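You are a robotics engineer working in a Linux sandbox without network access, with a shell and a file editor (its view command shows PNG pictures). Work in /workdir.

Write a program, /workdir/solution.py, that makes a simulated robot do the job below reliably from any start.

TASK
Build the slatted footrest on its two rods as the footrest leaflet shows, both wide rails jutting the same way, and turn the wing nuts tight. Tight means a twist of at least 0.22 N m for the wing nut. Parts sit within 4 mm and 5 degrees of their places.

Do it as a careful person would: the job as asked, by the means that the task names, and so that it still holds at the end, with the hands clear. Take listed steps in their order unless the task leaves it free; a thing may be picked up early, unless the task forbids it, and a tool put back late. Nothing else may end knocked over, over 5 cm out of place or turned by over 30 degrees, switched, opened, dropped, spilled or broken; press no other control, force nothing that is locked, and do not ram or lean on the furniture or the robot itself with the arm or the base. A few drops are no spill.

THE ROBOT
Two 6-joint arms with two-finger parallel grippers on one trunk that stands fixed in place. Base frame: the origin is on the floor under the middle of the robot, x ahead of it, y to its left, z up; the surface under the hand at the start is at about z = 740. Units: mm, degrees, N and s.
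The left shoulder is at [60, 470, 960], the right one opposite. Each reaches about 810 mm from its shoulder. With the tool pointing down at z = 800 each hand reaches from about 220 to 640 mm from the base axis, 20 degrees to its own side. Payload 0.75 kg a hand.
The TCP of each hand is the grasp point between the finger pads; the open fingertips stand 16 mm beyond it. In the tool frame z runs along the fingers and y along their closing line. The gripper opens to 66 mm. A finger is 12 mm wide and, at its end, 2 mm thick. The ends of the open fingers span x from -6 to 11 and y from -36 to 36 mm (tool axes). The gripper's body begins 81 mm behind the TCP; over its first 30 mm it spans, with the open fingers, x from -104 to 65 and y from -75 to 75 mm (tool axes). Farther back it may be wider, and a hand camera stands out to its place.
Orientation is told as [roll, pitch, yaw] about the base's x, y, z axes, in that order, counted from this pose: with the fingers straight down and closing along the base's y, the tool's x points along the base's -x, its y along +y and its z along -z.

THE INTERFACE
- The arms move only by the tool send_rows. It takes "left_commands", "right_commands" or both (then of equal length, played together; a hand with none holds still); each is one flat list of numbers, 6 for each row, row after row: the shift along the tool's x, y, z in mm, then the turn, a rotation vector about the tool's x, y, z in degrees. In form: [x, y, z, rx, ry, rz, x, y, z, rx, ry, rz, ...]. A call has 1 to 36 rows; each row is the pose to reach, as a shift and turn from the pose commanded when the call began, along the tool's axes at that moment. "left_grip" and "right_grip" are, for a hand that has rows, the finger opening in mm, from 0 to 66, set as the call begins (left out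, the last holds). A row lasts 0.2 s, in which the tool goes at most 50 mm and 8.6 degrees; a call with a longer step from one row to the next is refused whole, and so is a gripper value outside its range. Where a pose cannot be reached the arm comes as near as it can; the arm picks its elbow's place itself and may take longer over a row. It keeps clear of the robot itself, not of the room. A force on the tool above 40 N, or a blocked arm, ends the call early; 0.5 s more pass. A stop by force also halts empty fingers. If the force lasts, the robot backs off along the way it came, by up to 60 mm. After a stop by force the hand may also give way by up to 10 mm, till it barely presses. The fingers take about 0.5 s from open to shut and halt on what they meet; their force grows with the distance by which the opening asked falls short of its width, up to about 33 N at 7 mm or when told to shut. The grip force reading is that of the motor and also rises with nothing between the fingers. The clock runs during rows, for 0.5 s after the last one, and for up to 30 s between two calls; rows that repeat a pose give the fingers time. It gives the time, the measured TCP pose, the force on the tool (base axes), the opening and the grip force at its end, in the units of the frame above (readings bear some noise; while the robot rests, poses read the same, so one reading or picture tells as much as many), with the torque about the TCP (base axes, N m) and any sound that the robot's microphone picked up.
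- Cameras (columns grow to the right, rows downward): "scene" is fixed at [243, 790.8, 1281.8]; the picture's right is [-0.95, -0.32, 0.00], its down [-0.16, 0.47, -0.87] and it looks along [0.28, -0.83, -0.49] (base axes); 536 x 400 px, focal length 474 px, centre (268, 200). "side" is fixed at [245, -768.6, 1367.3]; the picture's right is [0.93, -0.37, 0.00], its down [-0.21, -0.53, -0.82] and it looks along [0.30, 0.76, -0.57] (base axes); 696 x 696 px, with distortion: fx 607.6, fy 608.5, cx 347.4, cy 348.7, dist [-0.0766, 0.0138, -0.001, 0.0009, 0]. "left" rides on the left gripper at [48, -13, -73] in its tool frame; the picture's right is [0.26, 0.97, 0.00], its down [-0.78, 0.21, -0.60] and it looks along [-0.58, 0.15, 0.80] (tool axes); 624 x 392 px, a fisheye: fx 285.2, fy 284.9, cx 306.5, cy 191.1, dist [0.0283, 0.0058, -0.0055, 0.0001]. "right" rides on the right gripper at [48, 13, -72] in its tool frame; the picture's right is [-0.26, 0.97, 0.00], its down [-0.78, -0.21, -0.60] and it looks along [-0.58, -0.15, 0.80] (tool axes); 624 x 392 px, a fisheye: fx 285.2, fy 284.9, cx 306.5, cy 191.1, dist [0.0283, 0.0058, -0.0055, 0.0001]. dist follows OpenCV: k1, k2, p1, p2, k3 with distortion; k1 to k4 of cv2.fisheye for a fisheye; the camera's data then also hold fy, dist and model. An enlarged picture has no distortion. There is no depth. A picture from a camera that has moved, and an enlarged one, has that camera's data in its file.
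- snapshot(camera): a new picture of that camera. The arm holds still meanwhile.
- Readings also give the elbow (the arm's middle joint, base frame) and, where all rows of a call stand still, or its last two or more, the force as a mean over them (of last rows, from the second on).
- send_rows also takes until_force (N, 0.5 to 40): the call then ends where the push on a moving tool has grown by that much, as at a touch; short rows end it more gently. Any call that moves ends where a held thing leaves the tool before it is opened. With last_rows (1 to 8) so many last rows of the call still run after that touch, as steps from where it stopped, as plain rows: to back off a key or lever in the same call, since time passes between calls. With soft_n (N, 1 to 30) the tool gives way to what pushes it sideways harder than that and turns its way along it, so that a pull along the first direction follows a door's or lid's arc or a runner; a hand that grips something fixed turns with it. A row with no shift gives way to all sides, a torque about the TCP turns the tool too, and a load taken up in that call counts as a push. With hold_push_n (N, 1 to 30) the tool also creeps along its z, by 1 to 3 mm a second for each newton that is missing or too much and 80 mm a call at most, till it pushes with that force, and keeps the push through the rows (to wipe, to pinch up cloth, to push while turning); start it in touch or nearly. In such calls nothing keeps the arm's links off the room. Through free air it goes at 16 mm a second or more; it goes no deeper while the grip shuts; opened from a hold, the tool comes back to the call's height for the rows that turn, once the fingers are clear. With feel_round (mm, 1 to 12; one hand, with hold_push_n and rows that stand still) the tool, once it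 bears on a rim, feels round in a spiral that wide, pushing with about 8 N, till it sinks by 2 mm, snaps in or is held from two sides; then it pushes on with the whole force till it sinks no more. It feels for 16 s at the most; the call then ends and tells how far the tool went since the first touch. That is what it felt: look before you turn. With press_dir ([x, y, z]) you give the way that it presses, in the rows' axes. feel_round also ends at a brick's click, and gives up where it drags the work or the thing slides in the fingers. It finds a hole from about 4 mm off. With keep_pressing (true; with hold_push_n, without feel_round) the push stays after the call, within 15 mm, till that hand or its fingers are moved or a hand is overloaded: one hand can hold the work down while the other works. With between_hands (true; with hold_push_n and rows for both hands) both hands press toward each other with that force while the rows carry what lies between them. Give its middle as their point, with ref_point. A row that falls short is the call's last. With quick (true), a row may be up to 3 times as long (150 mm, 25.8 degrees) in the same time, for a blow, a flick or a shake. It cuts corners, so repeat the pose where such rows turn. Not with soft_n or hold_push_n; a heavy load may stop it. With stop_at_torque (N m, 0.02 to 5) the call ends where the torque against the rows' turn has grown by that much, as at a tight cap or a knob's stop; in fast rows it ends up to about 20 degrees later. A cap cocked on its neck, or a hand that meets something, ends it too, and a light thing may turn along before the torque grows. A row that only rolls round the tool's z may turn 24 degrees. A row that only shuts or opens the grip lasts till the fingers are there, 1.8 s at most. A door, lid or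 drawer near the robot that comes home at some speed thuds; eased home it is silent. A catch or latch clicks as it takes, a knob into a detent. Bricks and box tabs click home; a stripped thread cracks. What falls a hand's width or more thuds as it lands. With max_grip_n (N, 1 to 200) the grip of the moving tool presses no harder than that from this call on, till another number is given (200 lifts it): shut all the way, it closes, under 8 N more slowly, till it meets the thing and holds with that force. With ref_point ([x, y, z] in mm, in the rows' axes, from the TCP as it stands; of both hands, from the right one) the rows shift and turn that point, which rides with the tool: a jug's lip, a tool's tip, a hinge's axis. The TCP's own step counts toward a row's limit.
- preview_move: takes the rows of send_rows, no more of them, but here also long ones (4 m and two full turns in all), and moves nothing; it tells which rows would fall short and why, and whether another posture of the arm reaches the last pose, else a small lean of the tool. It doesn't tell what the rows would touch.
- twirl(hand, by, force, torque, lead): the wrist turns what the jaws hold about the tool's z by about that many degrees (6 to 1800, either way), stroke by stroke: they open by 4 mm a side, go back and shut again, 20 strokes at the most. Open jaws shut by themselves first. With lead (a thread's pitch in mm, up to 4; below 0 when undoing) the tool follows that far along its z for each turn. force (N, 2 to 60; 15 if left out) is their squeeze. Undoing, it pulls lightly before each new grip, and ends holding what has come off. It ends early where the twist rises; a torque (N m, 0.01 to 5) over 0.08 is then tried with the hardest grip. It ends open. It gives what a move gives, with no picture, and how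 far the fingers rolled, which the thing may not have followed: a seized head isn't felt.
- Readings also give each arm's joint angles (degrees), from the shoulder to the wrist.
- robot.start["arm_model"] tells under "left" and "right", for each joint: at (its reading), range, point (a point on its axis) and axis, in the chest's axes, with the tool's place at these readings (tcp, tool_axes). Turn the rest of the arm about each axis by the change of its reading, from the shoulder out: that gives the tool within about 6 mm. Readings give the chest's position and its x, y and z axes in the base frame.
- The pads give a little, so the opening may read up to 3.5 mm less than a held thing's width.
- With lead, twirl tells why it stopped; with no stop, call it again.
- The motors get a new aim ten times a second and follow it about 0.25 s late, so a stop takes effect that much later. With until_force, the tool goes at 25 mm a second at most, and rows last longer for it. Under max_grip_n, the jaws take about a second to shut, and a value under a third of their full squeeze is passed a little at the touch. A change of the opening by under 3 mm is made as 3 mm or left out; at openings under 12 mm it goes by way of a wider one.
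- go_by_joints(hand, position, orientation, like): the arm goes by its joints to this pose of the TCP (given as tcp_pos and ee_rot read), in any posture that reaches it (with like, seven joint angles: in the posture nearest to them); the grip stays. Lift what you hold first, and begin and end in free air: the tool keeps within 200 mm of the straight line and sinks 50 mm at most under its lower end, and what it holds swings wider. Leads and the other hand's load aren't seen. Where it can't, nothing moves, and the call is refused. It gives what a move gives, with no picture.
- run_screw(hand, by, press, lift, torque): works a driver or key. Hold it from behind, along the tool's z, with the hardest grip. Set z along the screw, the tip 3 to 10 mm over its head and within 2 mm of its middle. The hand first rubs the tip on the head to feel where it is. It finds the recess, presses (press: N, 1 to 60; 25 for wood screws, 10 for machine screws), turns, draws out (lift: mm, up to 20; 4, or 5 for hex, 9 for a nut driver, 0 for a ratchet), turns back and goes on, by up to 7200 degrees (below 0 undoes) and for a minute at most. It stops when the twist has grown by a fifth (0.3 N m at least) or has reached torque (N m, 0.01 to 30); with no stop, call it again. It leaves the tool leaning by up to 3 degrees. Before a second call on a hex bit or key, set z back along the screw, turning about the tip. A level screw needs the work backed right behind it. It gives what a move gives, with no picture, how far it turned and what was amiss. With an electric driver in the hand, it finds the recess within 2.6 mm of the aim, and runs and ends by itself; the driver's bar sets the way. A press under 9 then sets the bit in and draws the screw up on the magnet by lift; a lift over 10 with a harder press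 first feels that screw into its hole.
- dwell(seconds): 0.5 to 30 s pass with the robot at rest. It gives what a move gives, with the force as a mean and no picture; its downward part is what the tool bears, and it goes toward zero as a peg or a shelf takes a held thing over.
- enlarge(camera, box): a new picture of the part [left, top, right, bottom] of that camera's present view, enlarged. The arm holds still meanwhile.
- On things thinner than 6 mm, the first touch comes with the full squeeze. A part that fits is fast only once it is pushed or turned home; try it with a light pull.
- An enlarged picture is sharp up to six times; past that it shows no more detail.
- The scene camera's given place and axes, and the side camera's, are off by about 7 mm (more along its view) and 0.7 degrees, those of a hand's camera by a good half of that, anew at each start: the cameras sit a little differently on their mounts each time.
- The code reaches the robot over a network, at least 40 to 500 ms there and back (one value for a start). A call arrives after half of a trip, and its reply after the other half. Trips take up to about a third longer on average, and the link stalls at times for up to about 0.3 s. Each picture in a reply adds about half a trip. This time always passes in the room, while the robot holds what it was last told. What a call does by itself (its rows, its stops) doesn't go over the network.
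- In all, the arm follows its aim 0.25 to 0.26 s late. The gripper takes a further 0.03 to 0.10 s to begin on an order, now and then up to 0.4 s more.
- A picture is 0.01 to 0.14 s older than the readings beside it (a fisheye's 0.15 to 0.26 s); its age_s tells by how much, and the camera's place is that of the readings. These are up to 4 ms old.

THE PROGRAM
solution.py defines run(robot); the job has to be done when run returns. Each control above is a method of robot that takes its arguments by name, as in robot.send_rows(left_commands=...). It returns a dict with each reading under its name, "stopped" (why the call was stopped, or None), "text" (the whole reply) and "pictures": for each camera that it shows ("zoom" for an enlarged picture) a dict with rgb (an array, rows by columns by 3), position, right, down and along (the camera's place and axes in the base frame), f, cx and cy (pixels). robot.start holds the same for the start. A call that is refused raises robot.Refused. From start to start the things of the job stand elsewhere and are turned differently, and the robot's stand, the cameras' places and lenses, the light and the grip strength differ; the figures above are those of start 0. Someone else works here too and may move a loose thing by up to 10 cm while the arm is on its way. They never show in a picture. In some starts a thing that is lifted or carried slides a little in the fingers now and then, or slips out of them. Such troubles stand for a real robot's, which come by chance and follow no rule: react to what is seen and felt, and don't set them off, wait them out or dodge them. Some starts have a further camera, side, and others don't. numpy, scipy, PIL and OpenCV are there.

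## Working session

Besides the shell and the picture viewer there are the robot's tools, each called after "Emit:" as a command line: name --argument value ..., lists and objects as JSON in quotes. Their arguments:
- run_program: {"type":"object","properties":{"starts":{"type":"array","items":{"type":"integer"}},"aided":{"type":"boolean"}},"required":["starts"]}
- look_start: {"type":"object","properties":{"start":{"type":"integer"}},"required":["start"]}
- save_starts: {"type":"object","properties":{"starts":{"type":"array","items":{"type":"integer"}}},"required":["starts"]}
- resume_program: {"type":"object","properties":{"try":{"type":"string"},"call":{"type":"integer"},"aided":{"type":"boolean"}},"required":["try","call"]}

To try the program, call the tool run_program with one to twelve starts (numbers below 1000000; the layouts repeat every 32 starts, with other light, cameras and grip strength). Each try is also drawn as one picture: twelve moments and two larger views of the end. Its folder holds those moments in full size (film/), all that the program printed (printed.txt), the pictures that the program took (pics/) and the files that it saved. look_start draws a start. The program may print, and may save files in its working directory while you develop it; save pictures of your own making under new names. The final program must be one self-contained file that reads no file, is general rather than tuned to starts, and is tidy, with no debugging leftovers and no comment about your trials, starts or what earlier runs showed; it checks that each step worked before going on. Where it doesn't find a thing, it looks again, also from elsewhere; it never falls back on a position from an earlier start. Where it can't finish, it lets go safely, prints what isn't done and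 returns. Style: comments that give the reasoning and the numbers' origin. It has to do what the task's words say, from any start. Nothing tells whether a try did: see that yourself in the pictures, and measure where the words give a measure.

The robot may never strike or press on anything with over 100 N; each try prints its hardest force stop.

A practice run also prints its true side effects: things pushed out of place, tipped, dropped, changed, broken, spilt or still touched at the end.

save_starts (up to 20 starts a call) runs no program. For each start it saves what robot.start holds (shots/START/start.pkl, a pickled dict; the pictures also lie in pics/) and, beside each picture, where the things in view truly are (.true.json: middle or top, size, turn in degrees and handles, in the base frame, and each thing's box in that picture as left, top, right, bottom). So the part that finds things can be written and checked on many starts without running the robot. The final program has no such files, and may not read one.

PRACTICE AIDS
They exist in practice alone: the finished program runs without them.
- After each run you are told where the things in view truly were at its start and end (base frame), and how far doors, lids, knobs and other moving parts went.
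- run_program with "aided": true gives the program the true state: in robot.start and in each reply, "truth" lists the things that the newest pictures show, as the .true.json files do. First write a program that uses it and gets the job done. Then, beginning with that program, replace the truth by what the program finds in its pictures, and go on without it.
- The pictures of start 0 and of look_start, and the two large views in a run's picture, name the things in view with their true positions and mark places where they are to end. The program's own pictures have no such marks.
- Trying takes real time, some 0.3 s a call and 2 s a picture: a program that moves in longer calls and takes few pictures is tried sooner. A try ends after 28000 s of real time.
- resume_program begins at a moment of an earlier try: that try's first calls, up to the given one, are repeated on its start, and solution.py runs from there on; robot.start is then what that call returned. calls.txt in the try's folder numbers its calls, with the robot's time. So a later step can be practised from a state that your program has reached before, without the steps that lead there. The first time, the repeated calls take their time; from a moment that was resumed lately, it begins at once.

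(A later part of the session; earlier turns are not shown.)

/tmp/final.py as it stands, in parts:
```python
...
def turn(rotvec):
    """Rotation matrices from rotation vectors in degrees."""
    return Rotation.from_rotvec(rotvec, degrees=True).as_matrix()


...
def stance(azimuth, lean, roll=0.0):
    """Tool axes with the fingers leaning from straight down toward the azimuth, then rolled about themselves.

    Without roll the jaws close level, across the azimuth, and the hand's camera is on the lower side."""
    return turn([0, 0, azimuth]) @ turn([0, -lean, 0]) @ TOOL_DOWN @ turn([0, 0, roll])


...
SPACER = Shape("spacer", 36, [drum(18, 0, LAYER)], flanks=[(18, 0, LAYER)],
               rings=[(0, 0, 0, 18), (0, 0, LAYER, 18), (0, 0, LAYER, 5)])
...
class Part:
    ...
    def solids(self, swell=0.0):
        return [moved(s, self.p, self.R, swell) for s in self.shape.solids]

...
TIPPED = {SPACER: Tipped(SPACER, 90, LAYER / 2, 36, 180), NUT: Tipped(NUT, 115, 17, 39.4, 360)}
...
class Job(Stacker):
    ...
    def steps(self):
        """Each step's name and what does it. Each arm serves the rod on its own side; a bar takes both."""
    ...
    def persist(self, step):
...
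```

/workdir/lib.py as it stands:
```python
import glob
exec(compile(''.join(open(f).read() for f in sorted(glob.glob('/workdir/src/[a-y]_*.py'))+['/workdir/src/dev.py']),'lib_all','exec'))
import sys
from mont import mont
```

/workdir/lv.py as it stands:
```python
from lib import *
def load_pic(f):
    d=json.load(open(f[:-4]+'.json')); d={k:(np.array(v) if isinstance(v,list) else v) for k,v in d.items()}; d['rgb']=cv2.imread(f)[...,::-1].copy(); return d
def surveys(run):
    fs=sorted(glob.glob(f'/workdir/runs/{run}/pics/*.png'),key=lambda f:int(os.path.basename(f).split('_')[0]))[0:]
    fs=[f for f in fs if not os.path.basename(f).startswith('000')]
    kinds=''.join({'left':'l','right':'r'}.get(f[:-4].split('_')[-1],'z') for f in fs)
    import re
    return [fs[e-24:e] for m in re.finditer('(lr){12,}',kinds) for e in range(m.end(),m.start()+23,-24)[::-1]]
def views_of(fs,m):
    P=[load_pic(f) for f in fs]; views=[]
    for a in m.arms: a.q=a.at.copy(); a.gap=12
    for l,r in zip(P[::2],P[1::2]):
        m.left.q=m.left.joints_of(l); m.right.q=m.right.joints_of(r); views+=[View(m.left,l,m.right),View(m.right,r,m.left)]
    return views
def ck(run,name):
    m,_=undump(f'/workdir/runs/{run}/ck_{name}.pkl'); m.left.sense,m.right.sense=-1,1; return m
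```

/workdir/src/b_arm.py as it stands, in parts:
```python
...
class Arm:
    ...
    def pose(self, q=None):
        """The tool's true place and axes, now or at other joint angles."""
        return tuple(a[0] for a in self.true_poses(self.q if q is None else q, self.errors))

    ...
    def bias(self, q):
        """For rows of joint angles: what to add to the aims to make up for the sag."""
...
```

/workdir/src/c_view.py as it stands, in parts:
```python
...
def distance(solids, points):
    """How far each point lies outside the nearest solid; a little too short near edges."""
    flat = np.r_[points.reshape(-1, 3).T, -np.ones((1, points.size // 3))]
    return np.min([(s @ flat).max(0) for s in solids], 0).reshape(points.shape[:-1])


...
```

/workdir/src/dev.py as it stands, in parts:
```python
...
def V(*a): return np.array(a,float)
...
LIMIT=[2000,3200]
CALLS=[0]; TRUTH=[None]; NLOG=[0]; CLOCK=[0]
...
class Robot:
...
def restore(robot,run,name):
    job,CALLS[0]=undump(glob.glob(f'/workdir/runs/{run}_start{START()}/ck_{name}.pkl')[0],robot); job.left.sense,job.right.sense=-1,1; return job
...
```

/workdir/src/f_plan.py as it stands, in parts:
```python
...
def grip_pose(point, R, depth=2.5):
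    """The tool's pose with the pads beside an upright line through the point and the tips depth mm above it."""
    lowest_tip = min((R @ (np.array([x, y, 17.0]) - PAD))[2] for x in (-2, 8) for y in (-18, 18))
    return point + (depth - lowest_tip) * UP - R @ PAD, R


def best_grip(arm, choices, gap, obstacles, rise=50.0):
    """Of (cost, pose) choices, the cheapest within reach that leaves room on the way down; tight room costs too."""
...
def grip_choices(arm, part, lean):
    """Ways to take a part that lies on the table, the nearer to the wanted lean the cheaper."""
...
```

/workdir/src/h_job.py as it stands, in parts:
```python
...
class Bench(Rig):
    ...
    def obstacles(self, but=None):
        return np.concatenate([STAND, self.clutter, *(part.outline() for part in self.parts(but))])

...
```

View /workdir/runs/039_start115/L0358_hover.jpg

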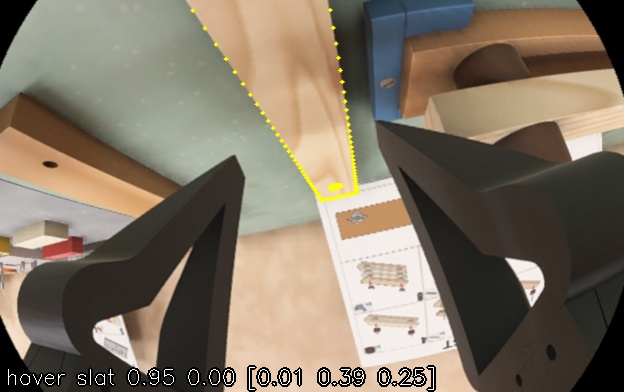

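```bash
cd /workdir; awk '$1>=690 && $1<=1130' runs/039_start116/log.txt | cut -c1-230 | head -90
```

```text
690 1088s twist 145.92 0.15 0.04 14.50
691 1089s twist 160.71 0.36 0.06 14.40
692 1090s twist 169.42 0.58 0.08 14.40
697 1097s nut 0.86 [557.52 141.23 880.78] 176.82
697 1097s play -0.39
699 1103s down [([ 0.44, -1.29,  0.68])]
700 1103s loose [(20.4, ([-0.65, -1.07,  0.92]))]
701 1106s flange [(20.4, ([-0.84, -0.38, -4.74]))]
702 1107s shut [(15.4, ([-0.62,  0.4 , -4.63]))]
703 1108s twist -19.18 -0.05 0.02 15.10
704 1110s twist -4.83 0.60 0.11 14.20
705 1111s twist 10.19 0.58 0.12 14.40
706 1112s twist 24.88 0.89 0.11 14.70
707 1113s twist 39.46 1.31 0.23 15.40
708 1115s twist 53.90 1.87 0.29 16.10
709 1116s twist 66.98 3.80 0.58 16.30
715 1124s nut 0.85 [557.05 141.47 880.78] 113.18
715 1124s play -0.39
716 1128s CHECKPOINT s10
719 1132s hover wing nut 0.85 0.85 [ 0.68 -0.24  0.77]
721 1137s down [([-10.13,  -5.61,   6.93])]
722 1138s loose [(20.1, ([-8.56, -5.33,  6.68]))]
723 1140s flange [(20.8, ([-10.61,  -5.78,   6.83]))]
724 1141s shut [(0.0, ([-12.03,  -7.07,   7.01]))]
724 1141s Trouble the jaws shut to 0.0 mm on the wing nut
731 1153s nut 0.23 [555.51 -74.5  883.95] 49.51
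781 1202s found [('wnut', 473, 319, 110)]
784 1217s hover wing nut 0.85 0.85 [ 0.81 -0.15  0.57]
786 1221s down [([-9.96, -6.68,  6.54])]
787 1222s loose [(20.1, ([-7.97, -5.92,  6.9 ]))]
788 1225s flange [(21.0, ([-9.24, -6.85,  6.64]))]
789 1226s shut [(4.3, ([-9.66, -7.53,  6.32]))]
789 1226s Trouble the jaws shut to 4.3 mm on the wing nut
796 1238s nut 0.26 [556.22 -74.53 883.72] 49.58
846 1287s found [('wnut', 461, 314, 84)]
849 1302s hover wing nut 0.83 0.83 [ 0.94 -0.26  0.93]
851 1307s down [([-9.34, -7.66,  6.73])]
852 1308s loose [(19.6, ([-7.85, -7.91,  6.7 ]))]
853 1310s flange [(20.8, ([-8.21, -8.51,  6.32]))]
854 1311s shut [(2.9, ([-11.46, -12.01,   4.64]))]
854 1311s Trouble the jaws shut to 2.9 mm on the wing nut
861 1324s nut 0.26 [555.3  -74.86 884.62] 39.69
911 1372s found [('wnut', 444, 315, 76)]
914 1389s hover wing nut 0.84 0.84 [ 0.71 -0.41  0.72]
916 1394s down [([-11.77,  -8.02,  -0.61])]
917 1394s loose [(19.9, ([-11.37,  -8.14,  -0.59]))]
918 1397s flange [(19.9, ([-22.61, -16.45,  -5.54]))]
919 1398s shut [(0.4, ([-22.5 , -16.46,  -5.53]))]
919 1398s Trouble the jaws shut to 0.4 mm on the wing nut
926 1410s nut 0.26 [555.64 -74.85 883.89] 49.37
976 1459s found [('wnut', 423, 325, 88)]
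979 1475s hover wing nut 0.84 0.84 [ 0.51 -0.27  0.16]
981 1479s down [([-11.99, -10.26,  -1.06])]
982 1480s loose [(20.4, ([-11.69, -10.38,  -1.04]))]
983 1483s flange [(20.7, ([-22.74, -20.64,  -5.69]))]
984 1484s shut [(0.0, ([-23.73, -20.42,  -5.82]))]
984 1484s Trouble the jaws shut to 0.0 mm on the wing nut
991 1496s nut 0.25 [555.63 -74.38 884.52] 50.31
1041 1545s found [('wnut', 380, 376, 116)]
1044 1562s hover wing nut 0.87 0.87 [0.73 0.47 0.69]
1046 1566s down [([-11.81, -12.43,   5.74])]
1047 1567s loose [(20.2, ([ -9.93, -11.55,   5.98]))]
1048 1570s flange [(21.4, ([-13.76, -18.24,   5.82]))]
1049 1571s shut [(5.0, ([-13.77, -19.15,   5.91]))]
1049 1571s Trouble the jaws shut to 5.0 mm on the wing nut
1052 1573s Trouble a move was stopped in row 1 (left hand): the force on the tool passed its limit at 47 N (the readings are from after the stop); the commanded pose is now the measured one
1059 1585s nut 0.23 [555.94 -74.71 884.01] 49.60
1109 1633s found [('wnut', 374, 361, 122)]
1112 1650s hover wing nut 0.85 0.85 [0.94 0.   0.77]
1114 1655s down [([-0.15, -0.45, -0.65])]
1115 1656s loose [(20.2, ([ 1.26,  0.04, -0.46]))]
1116 1658s flange [(20.2, ([-0.52,  0.75, -4.34]))]
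1117 1659s shut [(14.8, ([-0.02,  1.16, -3.94]))]
1120 1662s load wing nut 0.90 [-0.32  0.66 -0.43] [-0.51 -0.13  0.12] up [-0.01  0.01  1.  ] in [3.2  0.04 8.96] 14.80
1123 1667s load wing nut 0.84 [-0.02 -0.01  0.  ] [ 0.01 -0.02  0.03] up [0. 0. 1.] in [3.22 0.03 8.95] 14.80
1124 1669s laid [ 0.97 -2.17  0.79] [-0.  0.  1.]
1130 1682s hover wing nut 0.82 0.82 [0.73 0.12 1.35]
```

```bash
cd /workdir; ls runs/039_start116 | grep -v jpg; sed -n '705,722p' runs/039_start116/calls.txt | cut -c1-420
```

```text
calls.txt
ck_s0.pkl
ck_s1.pkl
ck_s10.pkl
ck_s11.pkl
ck_s2.pkl
ck_s3.pkl
ck_s4.pkl
ck_s5.pkl
ck_s6.pkl
ck_s7.pkl
ck_s8.pkl
ck_s9.pkl
film
film.png
log.txt
pics
printed.txt
solution.py
705 1111.2 s send_rows
706 1112.2 s send_rows
707 1113.3 s send_rows
708 1114.8 s send_rows
709 1115.8 s send_rows
710 1117.2 s send_rows
711 1118.6 s send_rows
712 1121.0 s send_rows
713 1122.7 s send_rows
714 1123.8 s dwell
715 1123.9 s enlarge
716 1127.8 s send_rows
717 1130.9 s send_rows
718 1132.0 s dwell
719 1132.1 s enlarge
720 1134.8 s send_rows
721 1136.7 s send_rows
722 1137.9 s send_rows
```

```bash
cd /workdir; for s in 119 124; do echo == $s; grep -n -B6 -A6 "did not get" runs/039_start$s/log.txt | cut -c1-200 | head -60; done
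```

```text
== 119
587-978 1468s twist 39.69 1.39 0.20 16.00
588-979 1469s twist 53.59 2.49 0.29 16.60
589-980 1471s twist 67.83 3.25 0.48 17.30
590-982 1473s twist 70.82 4.26 0.71 16.60
591-987 1479s nut 0.83 [548.47 -82.38 879.7 ] 3.07
592-987 1479s play -0.90
593:990 1486s Trouble the right hand did not get where it was sent
594-997 1494s nut 0.82 [548.39 -82.78 880.61] 3.12
595-1000 1498s nut 0.84 [548.93 -82.48 880.27] 3.10
596-1000 1498s play -0.34
597-1002 1503s down [([0.18, 0.19, 2.93])]
598-1003 1504s loose [(20.2, ([0.47, 0.38, 3.13]))]
599-1004 1507s flange [(20.2, ([ 0.28, -0.49, -5.66]))]
--
601-1006 1509s twist 47.19 0.20 0.08 16.00
602-1007 1510s twist 61.33 1.05 0.13 15.70
603-1008 1512s twist 74.02 3.36 0.54 18.20
604-1010 1514s twist 76.51 4.87 0.74 17.60
605-1015 1521s nut 0.82 [547.9  -82.52 880.13] 177.13
606-1015 1521s play -0.48
607:1018 1527s Trouble the right hand did not get where it was sent
608-1025 1536s nut 0.83 [547.68 -82.82 880.68] 177.15
609-1028 1540s nut 0.83 [547.88 -82.44 880.13] -2.80
610-1028 1540s play -0.48
611-1030 1545s down [([-0.79, -0.83, -1.46])]
612-1031 1546s loose [(20.5, ([-0.26, -0.82,  0.04]))]
613-1032 1548s flange [(20.5, ([-0.18, -0.82, -5.06]))]
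== 124
621-1285 1964s twist 77.13 2.78 0.47 16.50
622-1286 1965s twist 80.45 3.46 0.58 16.60
623-1287 1966s twist 84.02 3.89 0.59 16.60
624-1288 1967s twist 87.61 4.30 0.70 16.70
625-1293 1975s nut 0.80 [551.33 -81.31 880.78] 162.28
626-1293 1975s play -0.20
627:1296 1981s Trouble the right hand did not get where it was sent
628-1303 1990s nut 0.80 [550.8  -81.52 881.28] 162.36
629-1306 1994s nut 0.79 [551.71 -81.06 880.8 ] 162.25
630-1306 1994s play -0.18
631-1308 2000s down [([ 0.46, -0.16, -4.73])]
632-1309 2001s loose [(20.4, ([ 0.16, -0.36, -1.94]))]
633-1310 2004s flange [(20.4, ([ 0.56,  0.54, -1.34]))]
634-1311 2005s shut [(15.8, ([ 1.38, -0.77, -1.95]))]
635-1312 2006s twist 66.50 -0.02 -0.01 15.20
636-1313 2007s twist 80.61 0.87 0.14 15.20
637-1314 2008s twist 92.17 4.31 0.64 16.30
638-1320 2017s nut 0.81 [551.39 -80.79 880.71] 161.59
639-1320 2017s play -0.27
640:1323 2023s Trouble the right hand did not get where it was sent
641-1330 2033s nut 0.80 [550.65 -81.08 881.36] 161.67
642-1333 2036s nut 0.80 [551.15 -81.1  880.83] 161.62
643-1333 2036s play -0.15
644-1335 2042s down [([1.19, 0.04, 3.85])]
645-1336 2043s loose [(20.4, ([ 0.88, -0.07,  4.25]))]
646-1337 2046s flange [(20.4, ([ 0.53, -0.62, -4.6 ]))]
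--
648-1339 2048s twist 66.97 0.03 -0.01 15.50
649-1340 2049s twist 80.73 1.27 0.22 15.50
650-1341 2051s twist 94.42 2.58 0.40 18.80
651-1343 2053s twist 96.33 4.67 0.75 18.30
652-1348 2060s nut 0.80 [550.36 -81.01 880.71] 157.03
653-1348 2060s play -0.26
654:1351 2067s Trouble the right hand did not get where it was sent
655-1358 2076s nut 0.81 [550.39 -80.95 881.07] 157.16
656-1361 2080s nut 0.79 [550.12 -80.8  881.13] 157.09
657-1361 2080s play 0.15
658-1363 2086s down [([ 0.14,  0.09, -0.32])]
659-1364 2087s loose [(20.4, ([ 0.34,  0.19, -0.42]))]
660-1365 2089s flange [(20.4, ([ 0.24, -0.41, -6.25]))]
```

```bash
cd /tmp; cat > /tmp/d1.py <<'E'
import sys; sys.path.insert(0,'/workdir')
from lv import *
for s in range(114,126):
  for c in ('s9','s10','s11'):
    try: m=ck(f'039_start{s}',c)
    except Exception as e: continue
    out=[]
    for a in m.arms:
        out.append(f"{a.side[0]} {(a.pose()[0]-a.pose(a.goal)[0]).round(0)} dq {(a.q-a.goal).round(1)}")
    print(s,c,*out)
m=ck('039_start116','s10'); print(m.left.limits.T, m.right.limits.T)
E
python3 /tmp/d1.py; ls /workdir/runs/039_start116/pics | grep json | sort -n | awk -F_ '$1>=690 && $1<=730' | tr '\n' ' '
```

```text
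114 s9 l [ 1. -2.  1.] dq [ 0.3  0.2 -0.4 -0.1  0.2  0.2] r [3. 3. 1.] dq [ 0.4  0.7 -0.8 -0.   0.   0.2]
114 s10 l [ 0. -2.  1.] dq [ 0.4 -0.1 -0.1 -0.1 -0.   0.5] r [1. 1. 2.] dq [ 0.3  0.1 -0.3 -0.3  0.   0.2]
114 s11 l [ 0. -0.  2.] dq [ 0.2 -0.2 -0.2 -0.2  0.2  0.2] r [2. 2. 3.] dq [ 0.4  0.1 -0.6 -0.4  0.1  0.3]
116 s9 l [ 1. -1.  2.] dq [ 0.   0.1 -0.4  0.1  0.2 -0.1] r [1. 1. 0.] dq [ 0.2  0.  -0.  -0.1 -0.3  0.2]
116 s10 l [-11. -16.   2.] dq [ 4.4 -1.2  0.6 -0.8  0.6  8.3] r [-0. -0.  0.] dq [-0.  -0.3  0.3 -0.  -0.3  0.1]
116 s11 l [ 1. -1.  2.] dq [ 0.2 -0.2 -0.2 -0.1 -0.   0.1] r [2. 2. 2.] dq [ 0.2  0.2 -0.4 -0.1 -0.1  0.3]
117 s9 l [2. 1. 1.] dq [-0.3  0.2 -0.4 -0.   0.1 -0.3] r [1. 1. 0.] dq [ 0.1  0.1 -0.1 -0.1 -0.2 -0.1]
117 s10 l [2. 0. 5.] dq [-0.1 -0.3 -0.7 -0.1  0.5 -0.1] r [-1. -0.  0.] dq [-0.  -0.3  0.3  0.  -0.2 -0.3]
117 s11 l [-1. -2.  4.] dq [ 0.6 -0.4 -0.4 -0.3  0.6  0.9] r [ 1.  2. -0.] dq [ 0.6  0.1  0.  -0.3 -0.5  0.4]
118 s9 l [3. 0. 1.] dq [-0.3  0.4 -0.5  0.1  0.  -0.6] r [4. 0. 3.] dq [-0.1  0.3 -0.8 -0.1  0.1 -0.2]
118 s10 l [-0. -1. -0.] dq [ 0.2  0.1 -0.  -0.1 -0.   0.1] r [ 2. -0.  2.] dq [-0.2  0.1 -0.4  0.   0.2 -0.4]
118 s11 l [1. 0. 1.] dq [-0.  -0.1 -0.1 -0.2 -0.1 -0. ] r [4. 1. 2.] dq [-0.2  0.4 -0.6  0.2 -0.1 -0.5]
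119 s9 l [ 2. -1. -0.] dq [-0.1  0.3 -0.2  0.1 -0.2 -0.2] r [3. 1. 1.] dq [ 0.   0.4 -0.6  0.1  0.   0. ]
119 s10 l [ 3. -1.  0.] dq [ 0.3  0.4 -0.5 -0.3 -0.2  0.6] r [1. 0. 2.] dq [-0.1 -0.1 -0.2  0.1 -0.   0. ]
119 s11 l [ 2. -1.  1.] dq [ 0.2  0.2 -0.3 -0.3 -0.2  0.5] r [21. -9.  5.] dq [-3.2  2.8 -3.7  0.4  0.8 -6.9]
120 s9 l [ 3. -2.  2.] dq [ 0.3  0.3 -0.7 -0.4  0.1  0.4] r [2. 0. 2.] dq [-0.   0.  -0.4 -0.1  0.  -0.3]
120 s10 l [ 1. -2.  0.] dq [ 0.4  0.3 -0.3 -0.3 -0.1  0.6] r [ 0. -1.  2.] dq [-0.2 -0.3 -0.1 -0.1  0.1 -0.1]
120 s11 l [ 1. -0.  1.] dq [-0.  -0.2 -0.  -0.1 -0.2  0.1] r [6. 1. 3.] dq [-0.3  0.6 -1.2  0.2  0.2 -0.7]
121 s9 l [ 2. -3.  3.] dq [ 0.5  0.1 -0.6 -0.1  0.2  0.6] r [3. 2. 4.] dq [ 0.   0.1 -0.8  0.2  0.2 -0.4]
121 s10 l [ 2. -1. -0.] dq [ 0.1  0.4 -0.3 -0.  -0.3  0.1] r [ 1. -0.  3.] dq [-0.3 -0.2 -0.5  0.3  0.5 -0.7]
121 s11 l [0. 0. 2.] dq [-0.2 -0.1 -0.3  0.2  0.3 -0.5] r [3. 2. 2.] dq [ 0.1  0.4 -0.7  0.1  0.2 -0.2]
122 s9 l [ 3. -1. -1.] dq [ 0.1  0.7 -0.4  0.  -0.3 -0.2] r [2. 4. 2.] dq [ 0.8  0.4 -0.7 -0.3  0.2  1. ]
122 s10 l [0. 0. 3.] dq [ 0.1 -0.2 -0.3 -0.2  0.5 -0. ] r [0. 3. 2.] dq [ 0.6  0.  -0.3 -0.2  0.2  0.9]
122 s11 l [ 3. -0.  1.] dq [ 0.   0.3 -0.4 -0.2 -0.1 -0. ] r [3. 5. 2.] dq [ 0.9  0.5 -0.8 -0.4 -0.   1.1]
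123 s9 l [ 2. -1.  0.] dq [ 0.1  0.2 -0.1  0.  -0.3 -0. ] r [2. 1. 1.] dq [ 0.1  0.3 -0.6 -0.1  0.2 -0.3]
123 s10 l [ 4. -1.  1.] dq [-0.   0.5 -0.6  0.  -0.3 -0.3] r [1. 0. 2.] dq [ 0.  -0.1 -0.2  0.   0.2 -0.3]
123 s11 l [ 1. -1.  0.] dq [ 0.   0.1 -0.1  0.  -0.4  0.1] r [2. 3. 1.] dq [ 0.4  0.2 -0.4  0.2 -0.2  0.2]
124 s9 l [ 3. -1.  1.] dq [-0.3  0.4 -0.6  0.3 -0.1 -0.6] r [ 2.  1. -0.] dq [ 0.4  0.4 -0.3 -0.5 -0.2  0.7]
124 s10 l [-15. -18.   1.] dq [ 4.9 -1.5  1.1 -0.6  0.5  9.6] r [1. 0. 0.] dq [ 0.3  0.1 -0.1 -0.5 -0.1  0.6]
124 s11 l [-17. -17.   1.] dq [ 5.  -1.8  1.4 -0.7  0.7  9.9] r [3. 3. 0.] dq [ 0.4  0.6 -0.6 -0.2 -0.2  0.7]
125 s9 l [0. 1. 0.] dq [-0.3  0.  -0.1  0.1  0.  -0.3] r [1. 1. 1.] dq [ 0.2  0.1 -0.3 -0.1  0.  -0.1]
125 s10 l [ 5. -5.  1.] dq [ 1.   0.9 -1.1 -0.5 -0.1  1. ] r [1. 0. 2.] dq [ 0.  -0.2 -0.3  0.1  0.2 -0.3]
125 s11 l [ 2. -0.  1.] dq [ 0.2  0.2 -0.4 -0.4 -0.2  0.3] r [ 4. -3.  2.] dq [-0.8  0.2 -0.4  0.1 -0.1 -1. ]
[[-175. -104.    2. -175. -105. -175.]
 [ 175.   70.  178.  175.  126.  175.]] [[-175. -104.    2. -175. -105. -175.]
 [ 175.   70.  178.  175.  126.  175.]]
702_zoom.json 726_zoom.json 
```

```bash
cd /workdir; for s in 114 116 117 118 119 120 121 122 123 124 125; do echo == $s; awk '/twist/{l2=l1; l1=$0} /CHECKPOINT s1[01]/{print l2; print l1}' runs/039_start$s/log.txt; done
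```

```text
== 114
717 1278s twist 64.42 3.36 0.56 14.50
718 1279s twist 67.79 4.00 0.62 14.80
1020 1805s twist 67.92 3.81 0.56 16.20
1021 1806s twist 71.21 4.52 0.70 16.50
== 116
708 1115s twist 53.90 1.87 0.29 16.10
709 1116s twist 66.98 3.80 0.58 16.30
1371 2069s twist 67.38 3.52 0.56 16.90
1373 2071s twist 70.92 3.99 0.62 16.60
== 117
818 1367s twist 60.28 3.64 0.55 15.10
819 1368s twist 64.13 3.79 0.61 15.10
1100 1839s twist 44.62 3.38 0.54 15.80
1101 1840s twist 48.33 3.67 0.64 15.80
== 118
786 1266s twist 63.51 3.59 0.56 14.70
787 1267s twist 67.39 3.72 0.61 14.70
1070 1740s twist 64.48 3.34 0.56 17.40
1072 1742s twist 67.38 4.45 0.68 16.80
== 119
703 1061s twist 78.71 3.66 0.58 15.40
704 1062s twist 82.36 4.00 0.62 15.40
1035 1552s twist 67.20 1.11 0.16 15.70
1036 1553s twist 79.93 3.39 0.59 19.20
== 120
718 1258s twist 79.66 4.05 0.58 14.60
719 1259s twist 83.31 4.41 0.68 14.60
1009 1770s twist 83.00 3.24 0.56 17.60
1011 1773s twist 85.78 4.46 0.69 16.80
== 121
791 1207s twist 63.26 3.85 0.57 14.70
792 1208s twist 67.10 4.02 0.68 14.70
1063 1617s twist 63.51 3.37 0.51 15.00
1064 1618s twist 67.10 3.79 0.61 15.20
== 122
756 1295s twist 63.61 3.55 0.56 14.80
757 1296s twist 67.28 3.88 0.61 15.00
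1120 1890s twist 45.14 3.02 0.57 16.20
1121 1891s twist 48.29 3.87 0.71 16.50
== 123
722 1152s twist 51.76 3.76 0.58 16.40
724 1154s twist 55.22 4.30 0.68 15.50
1048 1671s twist 59.38 2.93 0.47 16.40
1049 1672s twist 62.69 3.61 0.60 16.40
== 124
1015 1533s twist 65.39 3.64 0.52 15.30
1016 1534s twist 69.00 4.03 0.64 15.30
1369 2095s twist 98.90 3.02 0.47 19.20
1371 2097s twist 100.93 4.99 0.77 18.90
== 125
722 1102s twist 64.42 3.81 0.56 14.80
723 1103s twist 68.01 4.21 0.61 14.80
1024 1538s twist 66.40 3.11 0.48 16.60
1026 1540s twist 69.10 4.41 0.62 16.30
```

```bash
cd /workdir; cat /tmp/hang.py; grep CHECKPOINT runs/039_start116/log.txt; cat mk.sh; cat /tmp/sub.py
```

```text
def run(robot):
    LIMIT[:]=[400,900]
    job=restore(Robot(robot),'031','s2'); job.note(robot.start); job.moving=True
    for arm in job.arms: job.sync(arm)
    place=job.place_for(SLAT,job.arms)
    try:
        for k in range(3):
            try:
                print(job.settle(place,job.arms)); break
            except Trouble as t: print(t); job.let_go()
        for arm in job.arms: job.park(arm)
    except Enough: print('dev limit')
51 48s CHECKPOINT s0
80 126s CHECKPOINT s1
125 203s CHECKPOINT s2
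181 288s CHECKPOINT s3
210 337s CHECKPOINT s4
256 418s CHECKPOINT s5
312 502s CHECKPOINT s6
341 548s CHECKPOINT s7
386 624s CHECKPOINT s8
443 709s CHECKPOINT s9
716 1128s CHECKPOINT s10
1379 2081s CHECKPOINT s11
#!/bin/bash
cd /workdir; cat src/[a-y]_*.py src/dev.py - > solution.py
def sub(f,a,b,n=1):
    f='/workdir/src/'+f; s=open(f).read(); assert s.count(a)==n,(f,a,s.count(a)); open(f,'w').write(s.replace(a,b))
```

```bash
cd /workdir; cp -r src /tmp/src_bak4; cat > /tmp/desync.py <<'E'
def run(robot):
    LIMIT[:]=[900,2000]
    job=restore(Robot(robot),'039','s9'); job.robot=Robot(robot)
    old=job.note
    def note(reply):
        old(reply); a=job.left
        with open('trace.txt','a') as f: print(CALLS[0],(a.q+a.bias(a.q)[0]-a.aim).round(1),a.q.round(0),a.gap,'|',reply['text'].split('\n')[0][:400],file=f)
        with open('texts.txt','a') as f: print(CALLS[0],reply['text'],file=f)
        return reply
    job.note=note
    try: print(job.persist(job.steps()[10][1]))
    except Enough: print('dev limit')
E
./mk.sh < /tmp/desync.py; sed -n '440,445p' runs/039_start116/calls.txt
```

```text
440 702.4 s dwell
441 702.5 s enlarge
442 705.9 s send_rows
443 709.3 s send_rows
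444 712.6 s send_rows
445 713.8 s dwell
```

Emit:
resume_program --try "039_start116" --call 443

```text
start 116: the program ran to its end; ended at 1163 s after 301 calls; force stops 0; side effects: none; picture: runs/040_start116/film.png
truly, at the start (base frame, mm): round spacer middle [468.0, 177.0, 750.0], turned 108.0 degrees; round spacer middle [401.0, 304.0, 750.0], turned 70.0 degrees; footrest slat middle [582.0, -185.0, 750.0], turned 180.0 degrees; round spacer middle [523.0, 251.0, 750.0], turned 122.0 degrees; round spacer middle [593.0, 360.0, 750.0], turned 90.0 degrees; footrest slat middle [566.0, -240.0, 750.0], turned 180.0 degrees; round spacer middle [662.0, 198.0, 750.0], turned 119.0 degrees; round spacer middle [690.0, 278.0, 750.0], turned 68.0 degrees; wide beech rail middle [493.0, -339.0, 750.0], turned 171.0 degrees; wing nut middle [417.0, 170.0, 752.0], turned 94.0 degrees; wing nut middle [478.0, 323.0, 752.0], turned 111.0 degrees; locking peg middle [469.0, 574.0, 760.0], turned 90.0 degrees; rail with two rods middle [557.0, 30.0, 817.0], turned -90.0 degrees; locking peg middle [469.0, 526.0, 760.0], turned 90.0 degrees; tote side middle [541.0, 580.0, 788.0], turned -90.0 degrees; peg rest middle [472.0, 550.0, 750.0], turned -90.0 degrees
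truly, at the end (base frame, mm): round spacer middle [548.0, 139.0, 770.0], turned 81.0 degrees; round spacer middle [547.0, 139.0, 850.0], turned 80.0 degrees; footrest slat middle [547.0, 30.0, 830.0], turned -90.0 degrees; round spacer middle [547.0, -80.0, 770.0], turned 79.0 degrees; round spacer middle [545.0, -80.0, 850.0], turned 47.0 degrees; footrest slat middle [547.0, 29.0, 790.0], turned -90.0 degrees; round spacer middle [547.0, 140.0, 810.0], turned 104.0 degrees; round spacer middle [545.0, -80.0, 810.0], turned 16.0 degrees; wide beech rail middle [556.0, 30.0, 870.0], turned -90.0 degrees; wing nut middle [548.0, 140.0, 892.0], turned 105.0 degrees; wing nut middle [478.0, 323.0, 752.0], turned 111.0 degrees; locking peg middle [469.0, 526.0, 760.0], turned 90.0 degrees; peg rest middle [472.0, 550.0, 750.0], turned -90.0 degrees; tote side middle [541.0, 580.0, 788.0], turned -90.0 degrees; short board stand middle [567.0, 580.0, 758.0], turned 0.0 degrees; tote side middle [593.0, 580.0, 788.0], turned -90.0 degrees
Trouble: the left hand did not get where it was sent
True
```

```bash
cd /workdir; awk '$1>=696 && $1<=745' runs/040_start116/trace.txt | cut -c1-260; grep -A8 -E "^71[01] " runs/040_start116/texts.txt | cut -c1-700 | head -40
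```

```text
696 [-0.1 -0.6  6.8 -0.  -6.4 -0.1] [33. 50. 41.  2. 84. 34.] 32.2 | clock: 1092.5
697 [-0.1 -0.  -0.   0.1  0.1 -0.1] [33. 50. 41.  2. 85. 34.] 20.2 | clock: 1093.5
698 [-0.1  0.4  0.1 -0.  -0.1 -0.1] [33. 51. 41.  2. 84. 34.] 20.2 | clock: 1096.0
699 [ 0.  -0.6  0.1 -0.1 -0.2 -0.2] [33. 50. 41.  2. 84. 34.] 15.4 | clock: 1097.3
700 [  0.1  -0.7   0.2  -0.1  -0.2 -15.3] [33. 50. 41.  2. 84. 19.] 14.8 | clock: 1098.9
701 [  0.1  -0.5  -0.1  -0.    0.1 -14.5] [33. 51. 41.  2. 85.  5.] 14.4 | clock: 1100.4
702 [  0.   -0.6  -0.    0.1  -0.2 -14.1] [ 33.  51.  41.   3.  84. -10.] 14.4 | clock: 1101.4
703 [ -0.   -0.7   0.3   0.1  -0.4 -13.9] [ 33.  50.  41.   3.  84. -25.] 14.7 | clock: 1102.4
704 [  0.1  -0.7   0.3   0.1  -0.5 -13.5] [ 33.  50.  41.   3.  84. -39.] 15.4 | clock: 1103.5
705 [  0.1  -0.7   0.3   0.2  -0.3 -13.1] [ 33.  50.  41.   3.  84. -54.] 16.1 | clock: 1105.0
706 [ 0.1 -0.7  0.3  0.2 -0.4  1.8] [ 33.  50.  41.   3.  84. -54.] 15.8 | clock: 1105.8
707 [ 0.1 -0.7  0.3  0.2 -0.4 -1.2] [ 33.  50.  41.   3.  84. -57.] 15.8 | clock: 1106.9
708 [ 0.1 -0.6  0.2  0.2 -0.2 -1.1] [ 33.  50.  41.   3.  84. -61.] 15.8 | clock: 1107.9
709 [ 0.1 -0.6  0.2  0.3 -0.1 -0.5] [ 33.  50.  41.   3.  84. -64.] 15.8 | clock: 1108.9
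710 [ 0.  -0.6  0.1  0.3 -0.2 -0. ] [ 33.  50.  41.   3.  84. -68.] 15.8 | clock: 1110.1
711 [-0.  -0.6  0.1  0.3 -0.2  4.8] [ 33.  50.  41.   3.  84. -67.] 32.5 | clock: 1112.0
712 [-0.1 -4.6  0.8  0.2 -1.   9.3] [ 33.  46.  42.   3.  84. -63.] 32.5 | clock: 1114.4
713 [-0.1 -0.2  0.7  0.1 -0.6 71.1] [33. 46. 41.  3. 84.  4.] 32.5 | clock: 1116.1
714 [-0.1 -0.2  0.7  0.1 -0.6  4.1] [33. 46. 41.  3. 84.  4.] 32.5 | clock: 1117.2
716 [ -9.7 -64.5  89.   -0.8 -23.2  12.2] [ 23. -19. 130.   2.  61.  12.] 32.5 | clock: 1121.2
717 [ 5.4 -1.6  1.5 -0.7 -0.2 10.3] [ 23. -19. 130.   2.  61.  12.] 32.5 | clock: 1122.3
718 [ 0.  0. -0.  0.  0.  0.] [ 23. -19. 130.   2.  61.  12.] 32.5 | clock: 1123.2
719 [-0. -0. -0.  0.  0.  0.] [ 23. -19. 130.   2.  61.  12.] 46.5 | clock: 1124.2
720 [-0.   0.  -0.1 -0.   0.3 -0.1] [ 23. -19. 130.   2.  61.  12.] 46.5 | clock: 1125.4
721 [ -5.4   1.6  -1.3   0.6   0.2 -10.3] [ 18. -17. 128.   3.  61.   2.] 46.5 | clock: 1127.1
722 [ 0.  -0.   0.1 -0.1  0.2 -0. ] [ 18. -17. 128.   3.  61.   2.] 46.5 | clock: 1128.3
723 [ 15.2  42.3 -53.6  -0.5  10.2   1.9] [33. 26. 75.  2. 71.  4.] 46.5 | clock: 1131.3
724 [ 0.  -0.1 -0.3 -0.   0.1  0.1] [33. 26. 75.  2. 71.  4.] 46.5 | clock: 1132.5
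726 [  0.1  25.8 -49.1   0.1  25.2  -0.1] [33. 52. 26.  2. 96.  4.] 32.5 | clock: 1135.2
727 [ 0.1 -0.5 -0.4  0.   0.1 -0. ] [33. 52. 26.  2. 96.  4.] 32.5 | clock: 1136.3
729 [  0.1  -1.8   8.   -0.1  -6.1 -34.7] [ 33.  51.  35.   2.  90. -31.] 32.5 | clock: 1139.7
730 [ 0.1 -0.3  6.7 -0.1 -6.3  0. ] [ 33.  50.  41.   2.  84. -31.] 32.5 | clock: 1141.6
731 [ 0.1  0.3 -0.1 -0.1  0.1  0. ] [ 33.  50.  41.   2.  84. -31.] 20.6 | clock: 1142.6
732 [ 0.1  0.6 -0.1 -0.1 -0.1 -0. ] [ 33.  50.  41.   2.  84. -31.] 20.6 | clock: 1145.0
733 [-0.1 -0.4 -0.   0.  -0.1 -0. ] [ 33.  50.  41.   2.  84. -31.] 15.6 | clock: 1146.2
734 [ -0.2  -0.4  -0.   -0.1  -0.1 -15.2] [ 33.  50.  41.   2.  84. -46.] 14.8 | clock: 1147.9
735 [ -0.2  -0.4  -0.1  -0.   -0.1 -13.5] [ 33.  50.  41.   2.  84. -59.] 15.1 | clock: 1148.9
736 [ -0.2  -0.4  -0.1   0.    0.  -11.4] [ 33.  50.  41.   2.  84. -72.] 17.4 | clock: 1150.5
737 [-0.2 -0.4 -0.2  0.1  0.2  3.5] [ 33.  50.  41.   2.  85. -72.] 17.2 | clock: 1151.8
738 [-0.2 -0.4 -0.1  0.1  0.1  0.8] [ 33.  50.  41.   2.  85. -75.] 17.2 | clock: 1152.9
739 [-0.2 -0.4 -0.   0.  -0.3 -0. ] [ 33.  50.  41.   2.  84. -80.] 32.2 | clock: 1153.9
740 [-0.2 -4.5  0.   0.2 -0.5 -0. ] [ 33.  46.  41.   2.  84. -80.] 32.2 | clock: 1156.3
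741 [-0.  -0.2 -0.2 -0.1  0.3 79.8] [33. 46. 41.  2. 84. -0.] 32.2 | clock: 1158.1
742 [-0.  -0.3 -0.2 -0.1  0.3 -0.1] [33. 46. 41.  2. 84. -0.] 32.2 | clock: 1159.2
744 [-15.2 -62.6  87.    0.6 -22.9   1.7] [ 17. -17. 128.   3.  61.   2.] 32.2 | clock: 1163.3
710 clock: 1110.1
left_tcp_pos: [545.9, 144.8, 899.1]
left_ee_rot: [3.0, -4.3, -100.7]
left_wrist_force: [-2.2, 0.4, 1.4]
left_torque: [-0.24, 0.23, 0.61]
left_finger_gap: 15.8
left_grip_force: 26.0
left_joint angles: [32.8, 50.5, 0.0, 40.9, 2.8, 84.3, -67.9]
left_elbow: [286.2, 324.2, 1105.0]
--
711 clock: 1112.0
left_tcp_pos: [546.2, 145.5, 899.3]
left_ee_rot: [3.0, -4.3, -99.7]
left_wrist_force: [-5.2, 3.5, -0.6]
left_mean force: [-2.43, 1.85, -0.3]
left_torque: [-0.1, -0.12, -0.02]
left_finger_gap: 32.5
left_grip_force: 0.1
left_joint angles: [32.8, 50.5, 0.0, 40.8, 2.8, 84.3, -67.1]
```

```bash
cd /workdir; awk '$1>=335 && $1<=720' runs/039_start124/log.txt | cut -c1-330 | head -70
```

```text
337 540s load slat 0.91 [ 0.45  0.29 -0.12] [ 0.15 -0.42 -0.09] up [ 0. -0.  1.] in [ 2.07  0.62 11.23] 37.20
340 545s load slat 0.94 [-0.02 -0.02 -0.12] [-0.13 -0.05 -0.07] up [0.   0.01 1.  ] in [ 2.48  0.64 11.19] 37.20
341 547s laid [ 1.94  1.62 -0.29] [-0.01  0.    1.  ]
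347 557s hover slat 0.84 0.77 [ 1.06 -0.19  0.05]
348 557s hover slat 0.90 0.94 [-0.12  1.78  0.09]
350 562s down [([-0.31,  1.09, -0.32]), ([ 0.53,  0.1 , -0.62])]
351 564s shut [(37.2, ([ 0.19,  0.54, -0.03])), (37.2, ([ 0.72,  0.49, -0.3 ]))]
354 567s load slat 0.79 [ 0.73 -1.11  0.03] [-0.1   0.13 -0.04] up [0.01 0.   1.  ] in [ 2.45  0.54 11.47] 37.20
355 567s load slat 0.90 [ 0.16  0.39 -0.28] [-0.21 -0.39 -0.3 ] up [-0.  0.  1.] in [ 3.07  0.6  11.14] 37.20
359 574s load slat 0.84 [-0.01 -0.33 -0.11] [ 0.12 -0.09 -0.11] up [ 0.01 -0.    1.  ] in [ 3.16  0.53 11.18] 37.20
360 574s rod 0.81 [ 0.36 -0.53  0.24] [1.28 1.52 1.19]
361 574s load slat 0.90 [-0.01  0.12 -0.05] [ 0.15 -0.24 -0.12] up [-0.  0.  1.] in [ 3.35  0.61 11.04] 37.20
362 574s rod 0.82 [-0.82 -0.86  0.82] [1.38 1.58 1.3 ]
365 579s load slat 0.86 [-0.02  0.06  0.04] [ 0.32 -0.2  -0.02] up [ 0.   -0.01  1.  ] in [ 3.5   0.5  10.95] 37.20
366 579s rod 0.82 [ 0.47 -0.29 -0.  ] [0.16 1.88 3.  ]
367 579s load slat 0.92 [-0.08 -0.14  0.07] [ 0.33  0.03 -0.04] up [ 0. -0.  1.] in [ 3.53  0.69 10.86] 37.20
368 579s rod 0.89 [ 0.12  0.19 -0.  ] [0.3 2.  3. ]
368 579s tip [552.41 138.17 895.36] [ 0.5  -0.69  0.11] [([ 0.14, -0.16, -0.13]), ([ 0.03, -0.4 ,  0.11])]
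368 579s tip [551.17 -81.06 895.26] [ 0.12  0.21 -0.06] [([ 0.94,  1.07, -0.88]), ([-0.  ,  0.02, -0.06])]
369 584s set [0.04 0.44 1.44] [0.19 0.37 1.35]
372 587s load slat 0.83 [ 0.01  0.   -0.03] [-0.35  0.03  0.02] up [ 0.02 -0.01  1.  ] in [ 3.49  0.52 10.98] 37.20
373 587s load slat 0.93 [ 0.04  0.05 -0.05] [0.76 0.16 0.04] up [ 0.01 -0.    1.  ] in [ 3.35  0.64 11.02] 37.20
373 587s plunged [([-1.25,  0.53, -7.94]), ([-0.81,  0.86, -8.99])]
374 590s slid -76.39 -74.39 [([ -0.25,  -0.01, -76.23]), ([  0.34,   0.93, -75.9 ])]
379 599s mounted 0.85 [ 0.75  0.26 -0.88]
382 603s mounted 0.84 [ 0.8   0.85 -0.97]
384 610s CHECKPOINT s6
387 615s hover spacer 0.89 0.89 [ 0.74  0.29 -0.06]
389 620s down [([1.88, 0.35, 2.42])]
390 621s shut [(32.3, ([1.97, 0.52, 2.42]))]
393 624s load spacer 0.88 [0.25 0.64 0.54] [0.54 0.14 0.  ] up [ 0.01 -0.01  1.  ] in [ 3.94  0.7  12.78] 32.30
397 632s load spacer 0.88 [ 0.08 -0.04 -0.07] [ 0.01  0.01 -0.  ] up [ 0. -0.  1.] in [ 3.89  0.71 12.88] 32.30
398 632s rod 0.76 [-2.11  1.06  1.25] [1.51 0.14 1.36]
401 636s load spacer 0.88 [-0.01  0.01  0.01] [-0.01  0.09  0.  ] up [-0. -0.  1.] in [ 3.9   0.72 12.87] 32.30
402 636s rod 0.74 [-1.25  2.    0.84] [1.02 0.6  1.35]
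402 636s tip [552.41 139.02 894.64] [ 0.    1.24 -0.72] [([ 2.12,  0.19, -1.97]), ([ 1.26, -0.75, -1.56])]
403 640s set [-0.8   0.51  2.47]
406 644s load spacer 0.86 [-0.06  0.03  0.04] [ 0. -0. -0.] up [ 0.01 -0.01  1.  ] in [ 3.94  0.7  12.81] 32.30
406 644s plunged [([-0.97,  0.84, -7.69])]
407 646s slid -55.67 -53.67 [([  0.99,  -0.63, -54.31])]
412 653s mounted 0.88 [ 1.5   0.5  -1.28]
413 657s CHECKPOINT s7
413 657s Trouble no room for the fingers round the tipped spacer
420 666s mounted 0.16 [-0.15  0.31 25.37]
470 715s found [('tcer', 679, 133, 140), ('wail', 538, -354, -2), ('wnut', 343, 152, 79), ('wnut', 370, 257, 105)]
470 715s Trouble no room for the fingers round the tipped spacer
477 740s mounted 0.18 [ 0.47 -0.25 40.73]
527 790s found [('tcer', 679, 133, 141), ('wail', 538, -354, -2), ('wnut', 343, 152, 78), ('wnut', 370, 257, 105)]
527 790s Trouble no room for the fingers round the tipped spacer
534 814s mounted 0.16 [ 1.26 -1.26 35.16]
585 865s found [('tcer', 679, 134, 141), ('wail', 538, -354, -2), ('wnut', 343, 152, 79), ('wnut', 370, 257, 105)]
585 865s Trouble no room for the fingers round the tipped spacer
592 887s mounted 0.17 [ 0.56  0.66 11.37]
642 937s found [('tcer', 679, 134, 144), ('wail', 538, -354, -2), ('wnut', 343, 152, 78), ('wnut', 370, 257, 106)]
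645 954s hover tipped spacer 0.90 0.90 [ 0.94 -0.24  0.15]
647 958s down [([ 1.89, -0.6 ,  7.47])]
648 960s shut [(32.3, ([ 2.49, -1.31,  9.29]))]
651 963s load tipped spacer 0.97 [5.08 3.63 2.15] [  8.12  -5.88 -11.18] up [-0.1  -0.14  0.99] in [11.68  3.69 18.01] 32.30
654 970s load tipped spacer 0.95 [ 0.04  0.04 -0.01] [-0.03 -0.01  0.37] up [-0.01  0.    1.  ] in [11.69  3.74 17.99] 32.30
655 972s laid [ 0.17 -2.17  0.81] [-0.    0.01  1.  ]
660 978s hover tipped spacer 0.93 0.93 [-5.95 -2.37 -0.95]
662 983s down [([ 0.43, -0.3 ,  0.74])]
663 984s shut [(32.3, ([ 0.85, -0.64,  1.48]))]
666 987s load tipped spacer 0.93 [ 1.46 -1.14  2.  ] [-0.78 -0.33  0.51] up [0.   0.01 1.  ] in [ 5.42  0.72 15.96] 32.30
669 992s load tipped spacer 0.97 [-0.06 -0.03  0.03] [ 0.36 -0.11 -0.26] up [-0.84 -0.48  0.23] in [ 5.39  0.71 15.89] 32.30
670 994s laid [-1.24 -1.62  0.24] [-0.84 -0.48  0.24]
676 1007s hover spacer 0.94 0.94 [-1.02  0.01 -0.53]
678 1012s down [([2.32, 1.22, 1.47])]
679 1013s shut [(34.8, ([1.68, 1.36, 0.98]))]
682 1016s load spacer 0.95 [-0.56  0.48  0.21] [-0.11  0.05 -0.  ] up [0.01 0.01 1.  ] in [ 3.71  0.75 11.65] 34.80
```

```bash
cd /tmp; cat > /tmp/d2.py <<'E'
import sys; sys.path.insert(0,'/workdir')
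from lv import *
import lib
m=ck('039_start124','s7'); m.loose=[]
T=TIPPED[SPACER]
def face(arm,part):
    return [(abs(slope-20)/2+2*abs(tilt), grip_pose(part.p, stance(part.yaw+flip,slope)@turn([tilt,0,0]), 8-abs(tilt)/4)) for flip in (90,270) for slope in range(42,-31,-12) for tilt in (0,10,-10)]
ob=m.obstacles()
print('rows x, cols y; digits: yaws of 6 with grip (old/with face), U upright ok')
for x in range(760,299,-40):
    row=[]
    for y in range(400,-401,-50):
        p=[x,y,740]
        if distance(m.base.solids(),V(x,y,750))<18: row.append('  . '); continue
        a=b=0
        for yaw in range(0,180,30):
            part=Part(T,p,yaw)
            o=any(best_grip(arm,grip_choices(arm,part,42),52,ob)[1]<np.inf for arm in m.arms)
            f=o or any(best_grip(arm,face(arm,part),36,ob)[1]<np.inf for arm in m.arms)
            a+=o; b+=f
        u=any(best_grip(arm,grip_choices(arm,Part(SPACER,p),30)[::7],52,ob)[1]<np.inf for arm in m.arms)
        row.append(f"{a}{b}{'U' if u else '-'} ")
    print(x,' '.join(row),flush=True)
E
time python3 /tmp/d2.py
```

```text
rows x, cols y; digits: yaws of 6 with grip (old/with face), U upright ok
760 56U  46U  46U  00-  00-  00-  00-  00-  00-  00-  00-  00-  00-  00-  46U  46U  56U 
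720 66U  66U  66U  56U  46U  00-  00-  00-  00-  00-  00-  00-  46U  56U  66U  66U  66U 
680 66U  66U  66U  66U  66U  35U  01-  00-  00-  00-  22-  56U  66U  66U  66U  66U  66U 
640 66U  66U  66U  66U  66U  00-  00-  00-  00-  00-  00-  66U  66U  66U  66U  66U  66U 
600 66U  66U  66U  66U  66U    .    .    .    .    .    .  56U  66U  66U  66U  66U  66U 
560 66U  66U  66U  66U  56U    .    .    .    .    .    .  56U  66U  66U  66U  66U  66U 
520 66U  66U  66U  66U  66U    .    .    .    .    .    .  66U  66U  66U  66U  66U  66U 
480 66U  66U  66U  66U  66U  66U  66U  66U  66U  66U  66U  66U  66U  66U  66U  66U  66U 
440 66U  66U  66U  66U  66U  66U  66U  66U  66U  66U  66U  66U  66U  66U  66U  66U  66U 
400 66U  66U  66U  66U  66U  66U  66U  66U  66U  66U  66U  66U  66U  66U  66U  66U  66U 
360 66U  66U  66U  66U  66U  66U  66U  66U  66U  66U  66U  66U  66U  66U  66U  66U  66U 
320 66U  66U  66U  66U  66U  66U  66U  66U  66U  66U  66U  66U  66U  66U  66U  66U  66U 
real	0m41.129s
user	0m41.156s
sys	0m0.084s
```

```bash
cd /workdir; grep -n -E "found|Trouble|CHECK" runs/039_start124/log.txt | cut -c1-330 | head -16; grep -h -B7 "Trouble" runs/039_start124/log.txt | head -30 | cut -c1-200
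```

```text
1:51 48s found [('scer', 543, 249, 0), ('scer', 545, 316, 0), ('scer', 608, 342, 0), ('scer', 626, 270, 0), ('scer', 659, 204, 0), ('scer', 678, 147, 0), ('slat', 524, -272, 2), ('slat', 535, -179, -3), ('wail', 539, -353, -2), ('wnut', 345, 153, 79), ('wnut', 372, 257, 105)]
3:51 48s found [('scer', 542, 249, 0), ('scer', 544, 315, 0), ('scer', 607, 341, 0), ('scer', 625, 269, 0), ('scer', 658, 204, 0), ('scer', 677, 147, 0), ('slat', 523, -273, 2), ('slat', 534, -180, -3), ('wail', 538, -354, -2), ('wnut', 344, 152, 79), ('wnut', 371, 257, 105)]
4:51 48s CHECKPOINT s0
20:81 130s CHECKPOINT s1
42:127 212s CHECKPOINT s2
73:184 302s CHECKPOINT s3
78:196 322s Trouble a move was stopped in row 6 (left hand): the held thing left the tool; the commanded pose is now the measured one
80:253 384s found [('scer', 544, 315, 0), ('scer', 607, 341, 0), ('scer', 625, 269, 0), ('slat', 534, -180, -3), ('tcer', 679, 133, 140), ('wail', 538, -354, -2), ('wnut', 343, 152, 79), ('wnut', 370, 257, 105)]
95:282 448s CHECKPOINT s4
116:328 526s CHECKPOINT s5
146:384 610s CHECKPOINT s6
161:413 657s CHECKPOINT s7
162:413 657s Trouble no room for the fingers round the tipped spacer
164:470 715s found [('tcer', 679, 133, 140), ('wail', 538, -354, -2), ('wnut', 343, 152, 79), ('wnut', 370, 257, 105)]
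165:470 715s Trouble no room for the fingers round the tipped spacer
167:527 790s found [('tcer', 679, 133, 141), ('wail', 538, -354, -2), ('wnut', 343, 152, 78), ('wnut', 370, 257, 105)]
179 291s mounted 0.89 [ 0.16  0.51 -0.92]
182 295s mounted 0.85 [ 0.08  1.35 -0.93]
184 302s CHECKPOINT s3
187 309s hover spacer 0.92 0.92 [ 0.52 -0.28 -0.1 ]
189 314s down [([ 0.68, -2.44,  5.2 ])]
190 315s shut [(35.0, ([ 1.17, -2.98,  8.01]))]
194 319s load spacer 0.92 [1.7  1.04 1.83] [-1.5   1.6  -0.01] up [0.03 0.02 1.  ] in [ 7.45  0.89 16.05] 35.00
196 322s Trouble a move was stopped in row 6 (left hand): the held thing left the tool; the commanded pose is now the measured one
--
402 636s tip [552.41 139.02 894.64] [ 0.    1.24 -0.72] [([ 2.12,  0.19, -1.97]), ([ 1.26, -0.75, -1.56])]
403 640s set [-0.8   0.51  2.47]
406 644s load spacer 0.86 [-0.06  0.03  0.04] [ 0. -0. -0.] up [ 0.01 -0.01  1.  ] in [ 3.94  0.7  12.81] 32.30
406 644s plunged [([-0.97,  0.84, -7.69])]
407 646s slid -55.67 -53.67 [([  0.99,  -0.63, -54.31])]
412 653s mounted 0.88 [ 1.5   0.5  -1.28]
413 657s CHECKPOINT s7
413 657s Trouble no room for the fingers round the tipped spacer
420 666s mounted 0.16 [-0.15  0.31 25.37]
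470 715s found [('tcer', 679, 133, 140), ('wail', 538, -354, -2), ('wnut', 343, 152, 79), ('wnut', 370, 257, 105)]
470 715s Trouble no room for the fingers round the tipped spacer
477 740s mounted 0.18 [ 0.47 -0.25 40.73]
527 790s found [('tcer', 679, 133, 141), ('wail', 538, -354, -2), ('wnut', 343, 152, 78), ('wnut', 370, 257, 105)]
527 790s Trouble no room for the fingers round the tipped spacer
534 814s mounted 0.16 [ 1.26 -1.26 35.16]
585 865s found [('tcer', 679, 134, 141), ('wail', 538, -354, -2), ('wnut', 343, 152, 79), ('wnut', 370, 257, 105)]
585 865s Trouble no room for the fingers round the tipped spacer
--
1284 1963s twist 73.30 2.61 0.39 16.30
1285 1964s twist 77.13 2.78 0.47 16.50
1286 1965s twist 80.45 3.46 0.58 16.60
```

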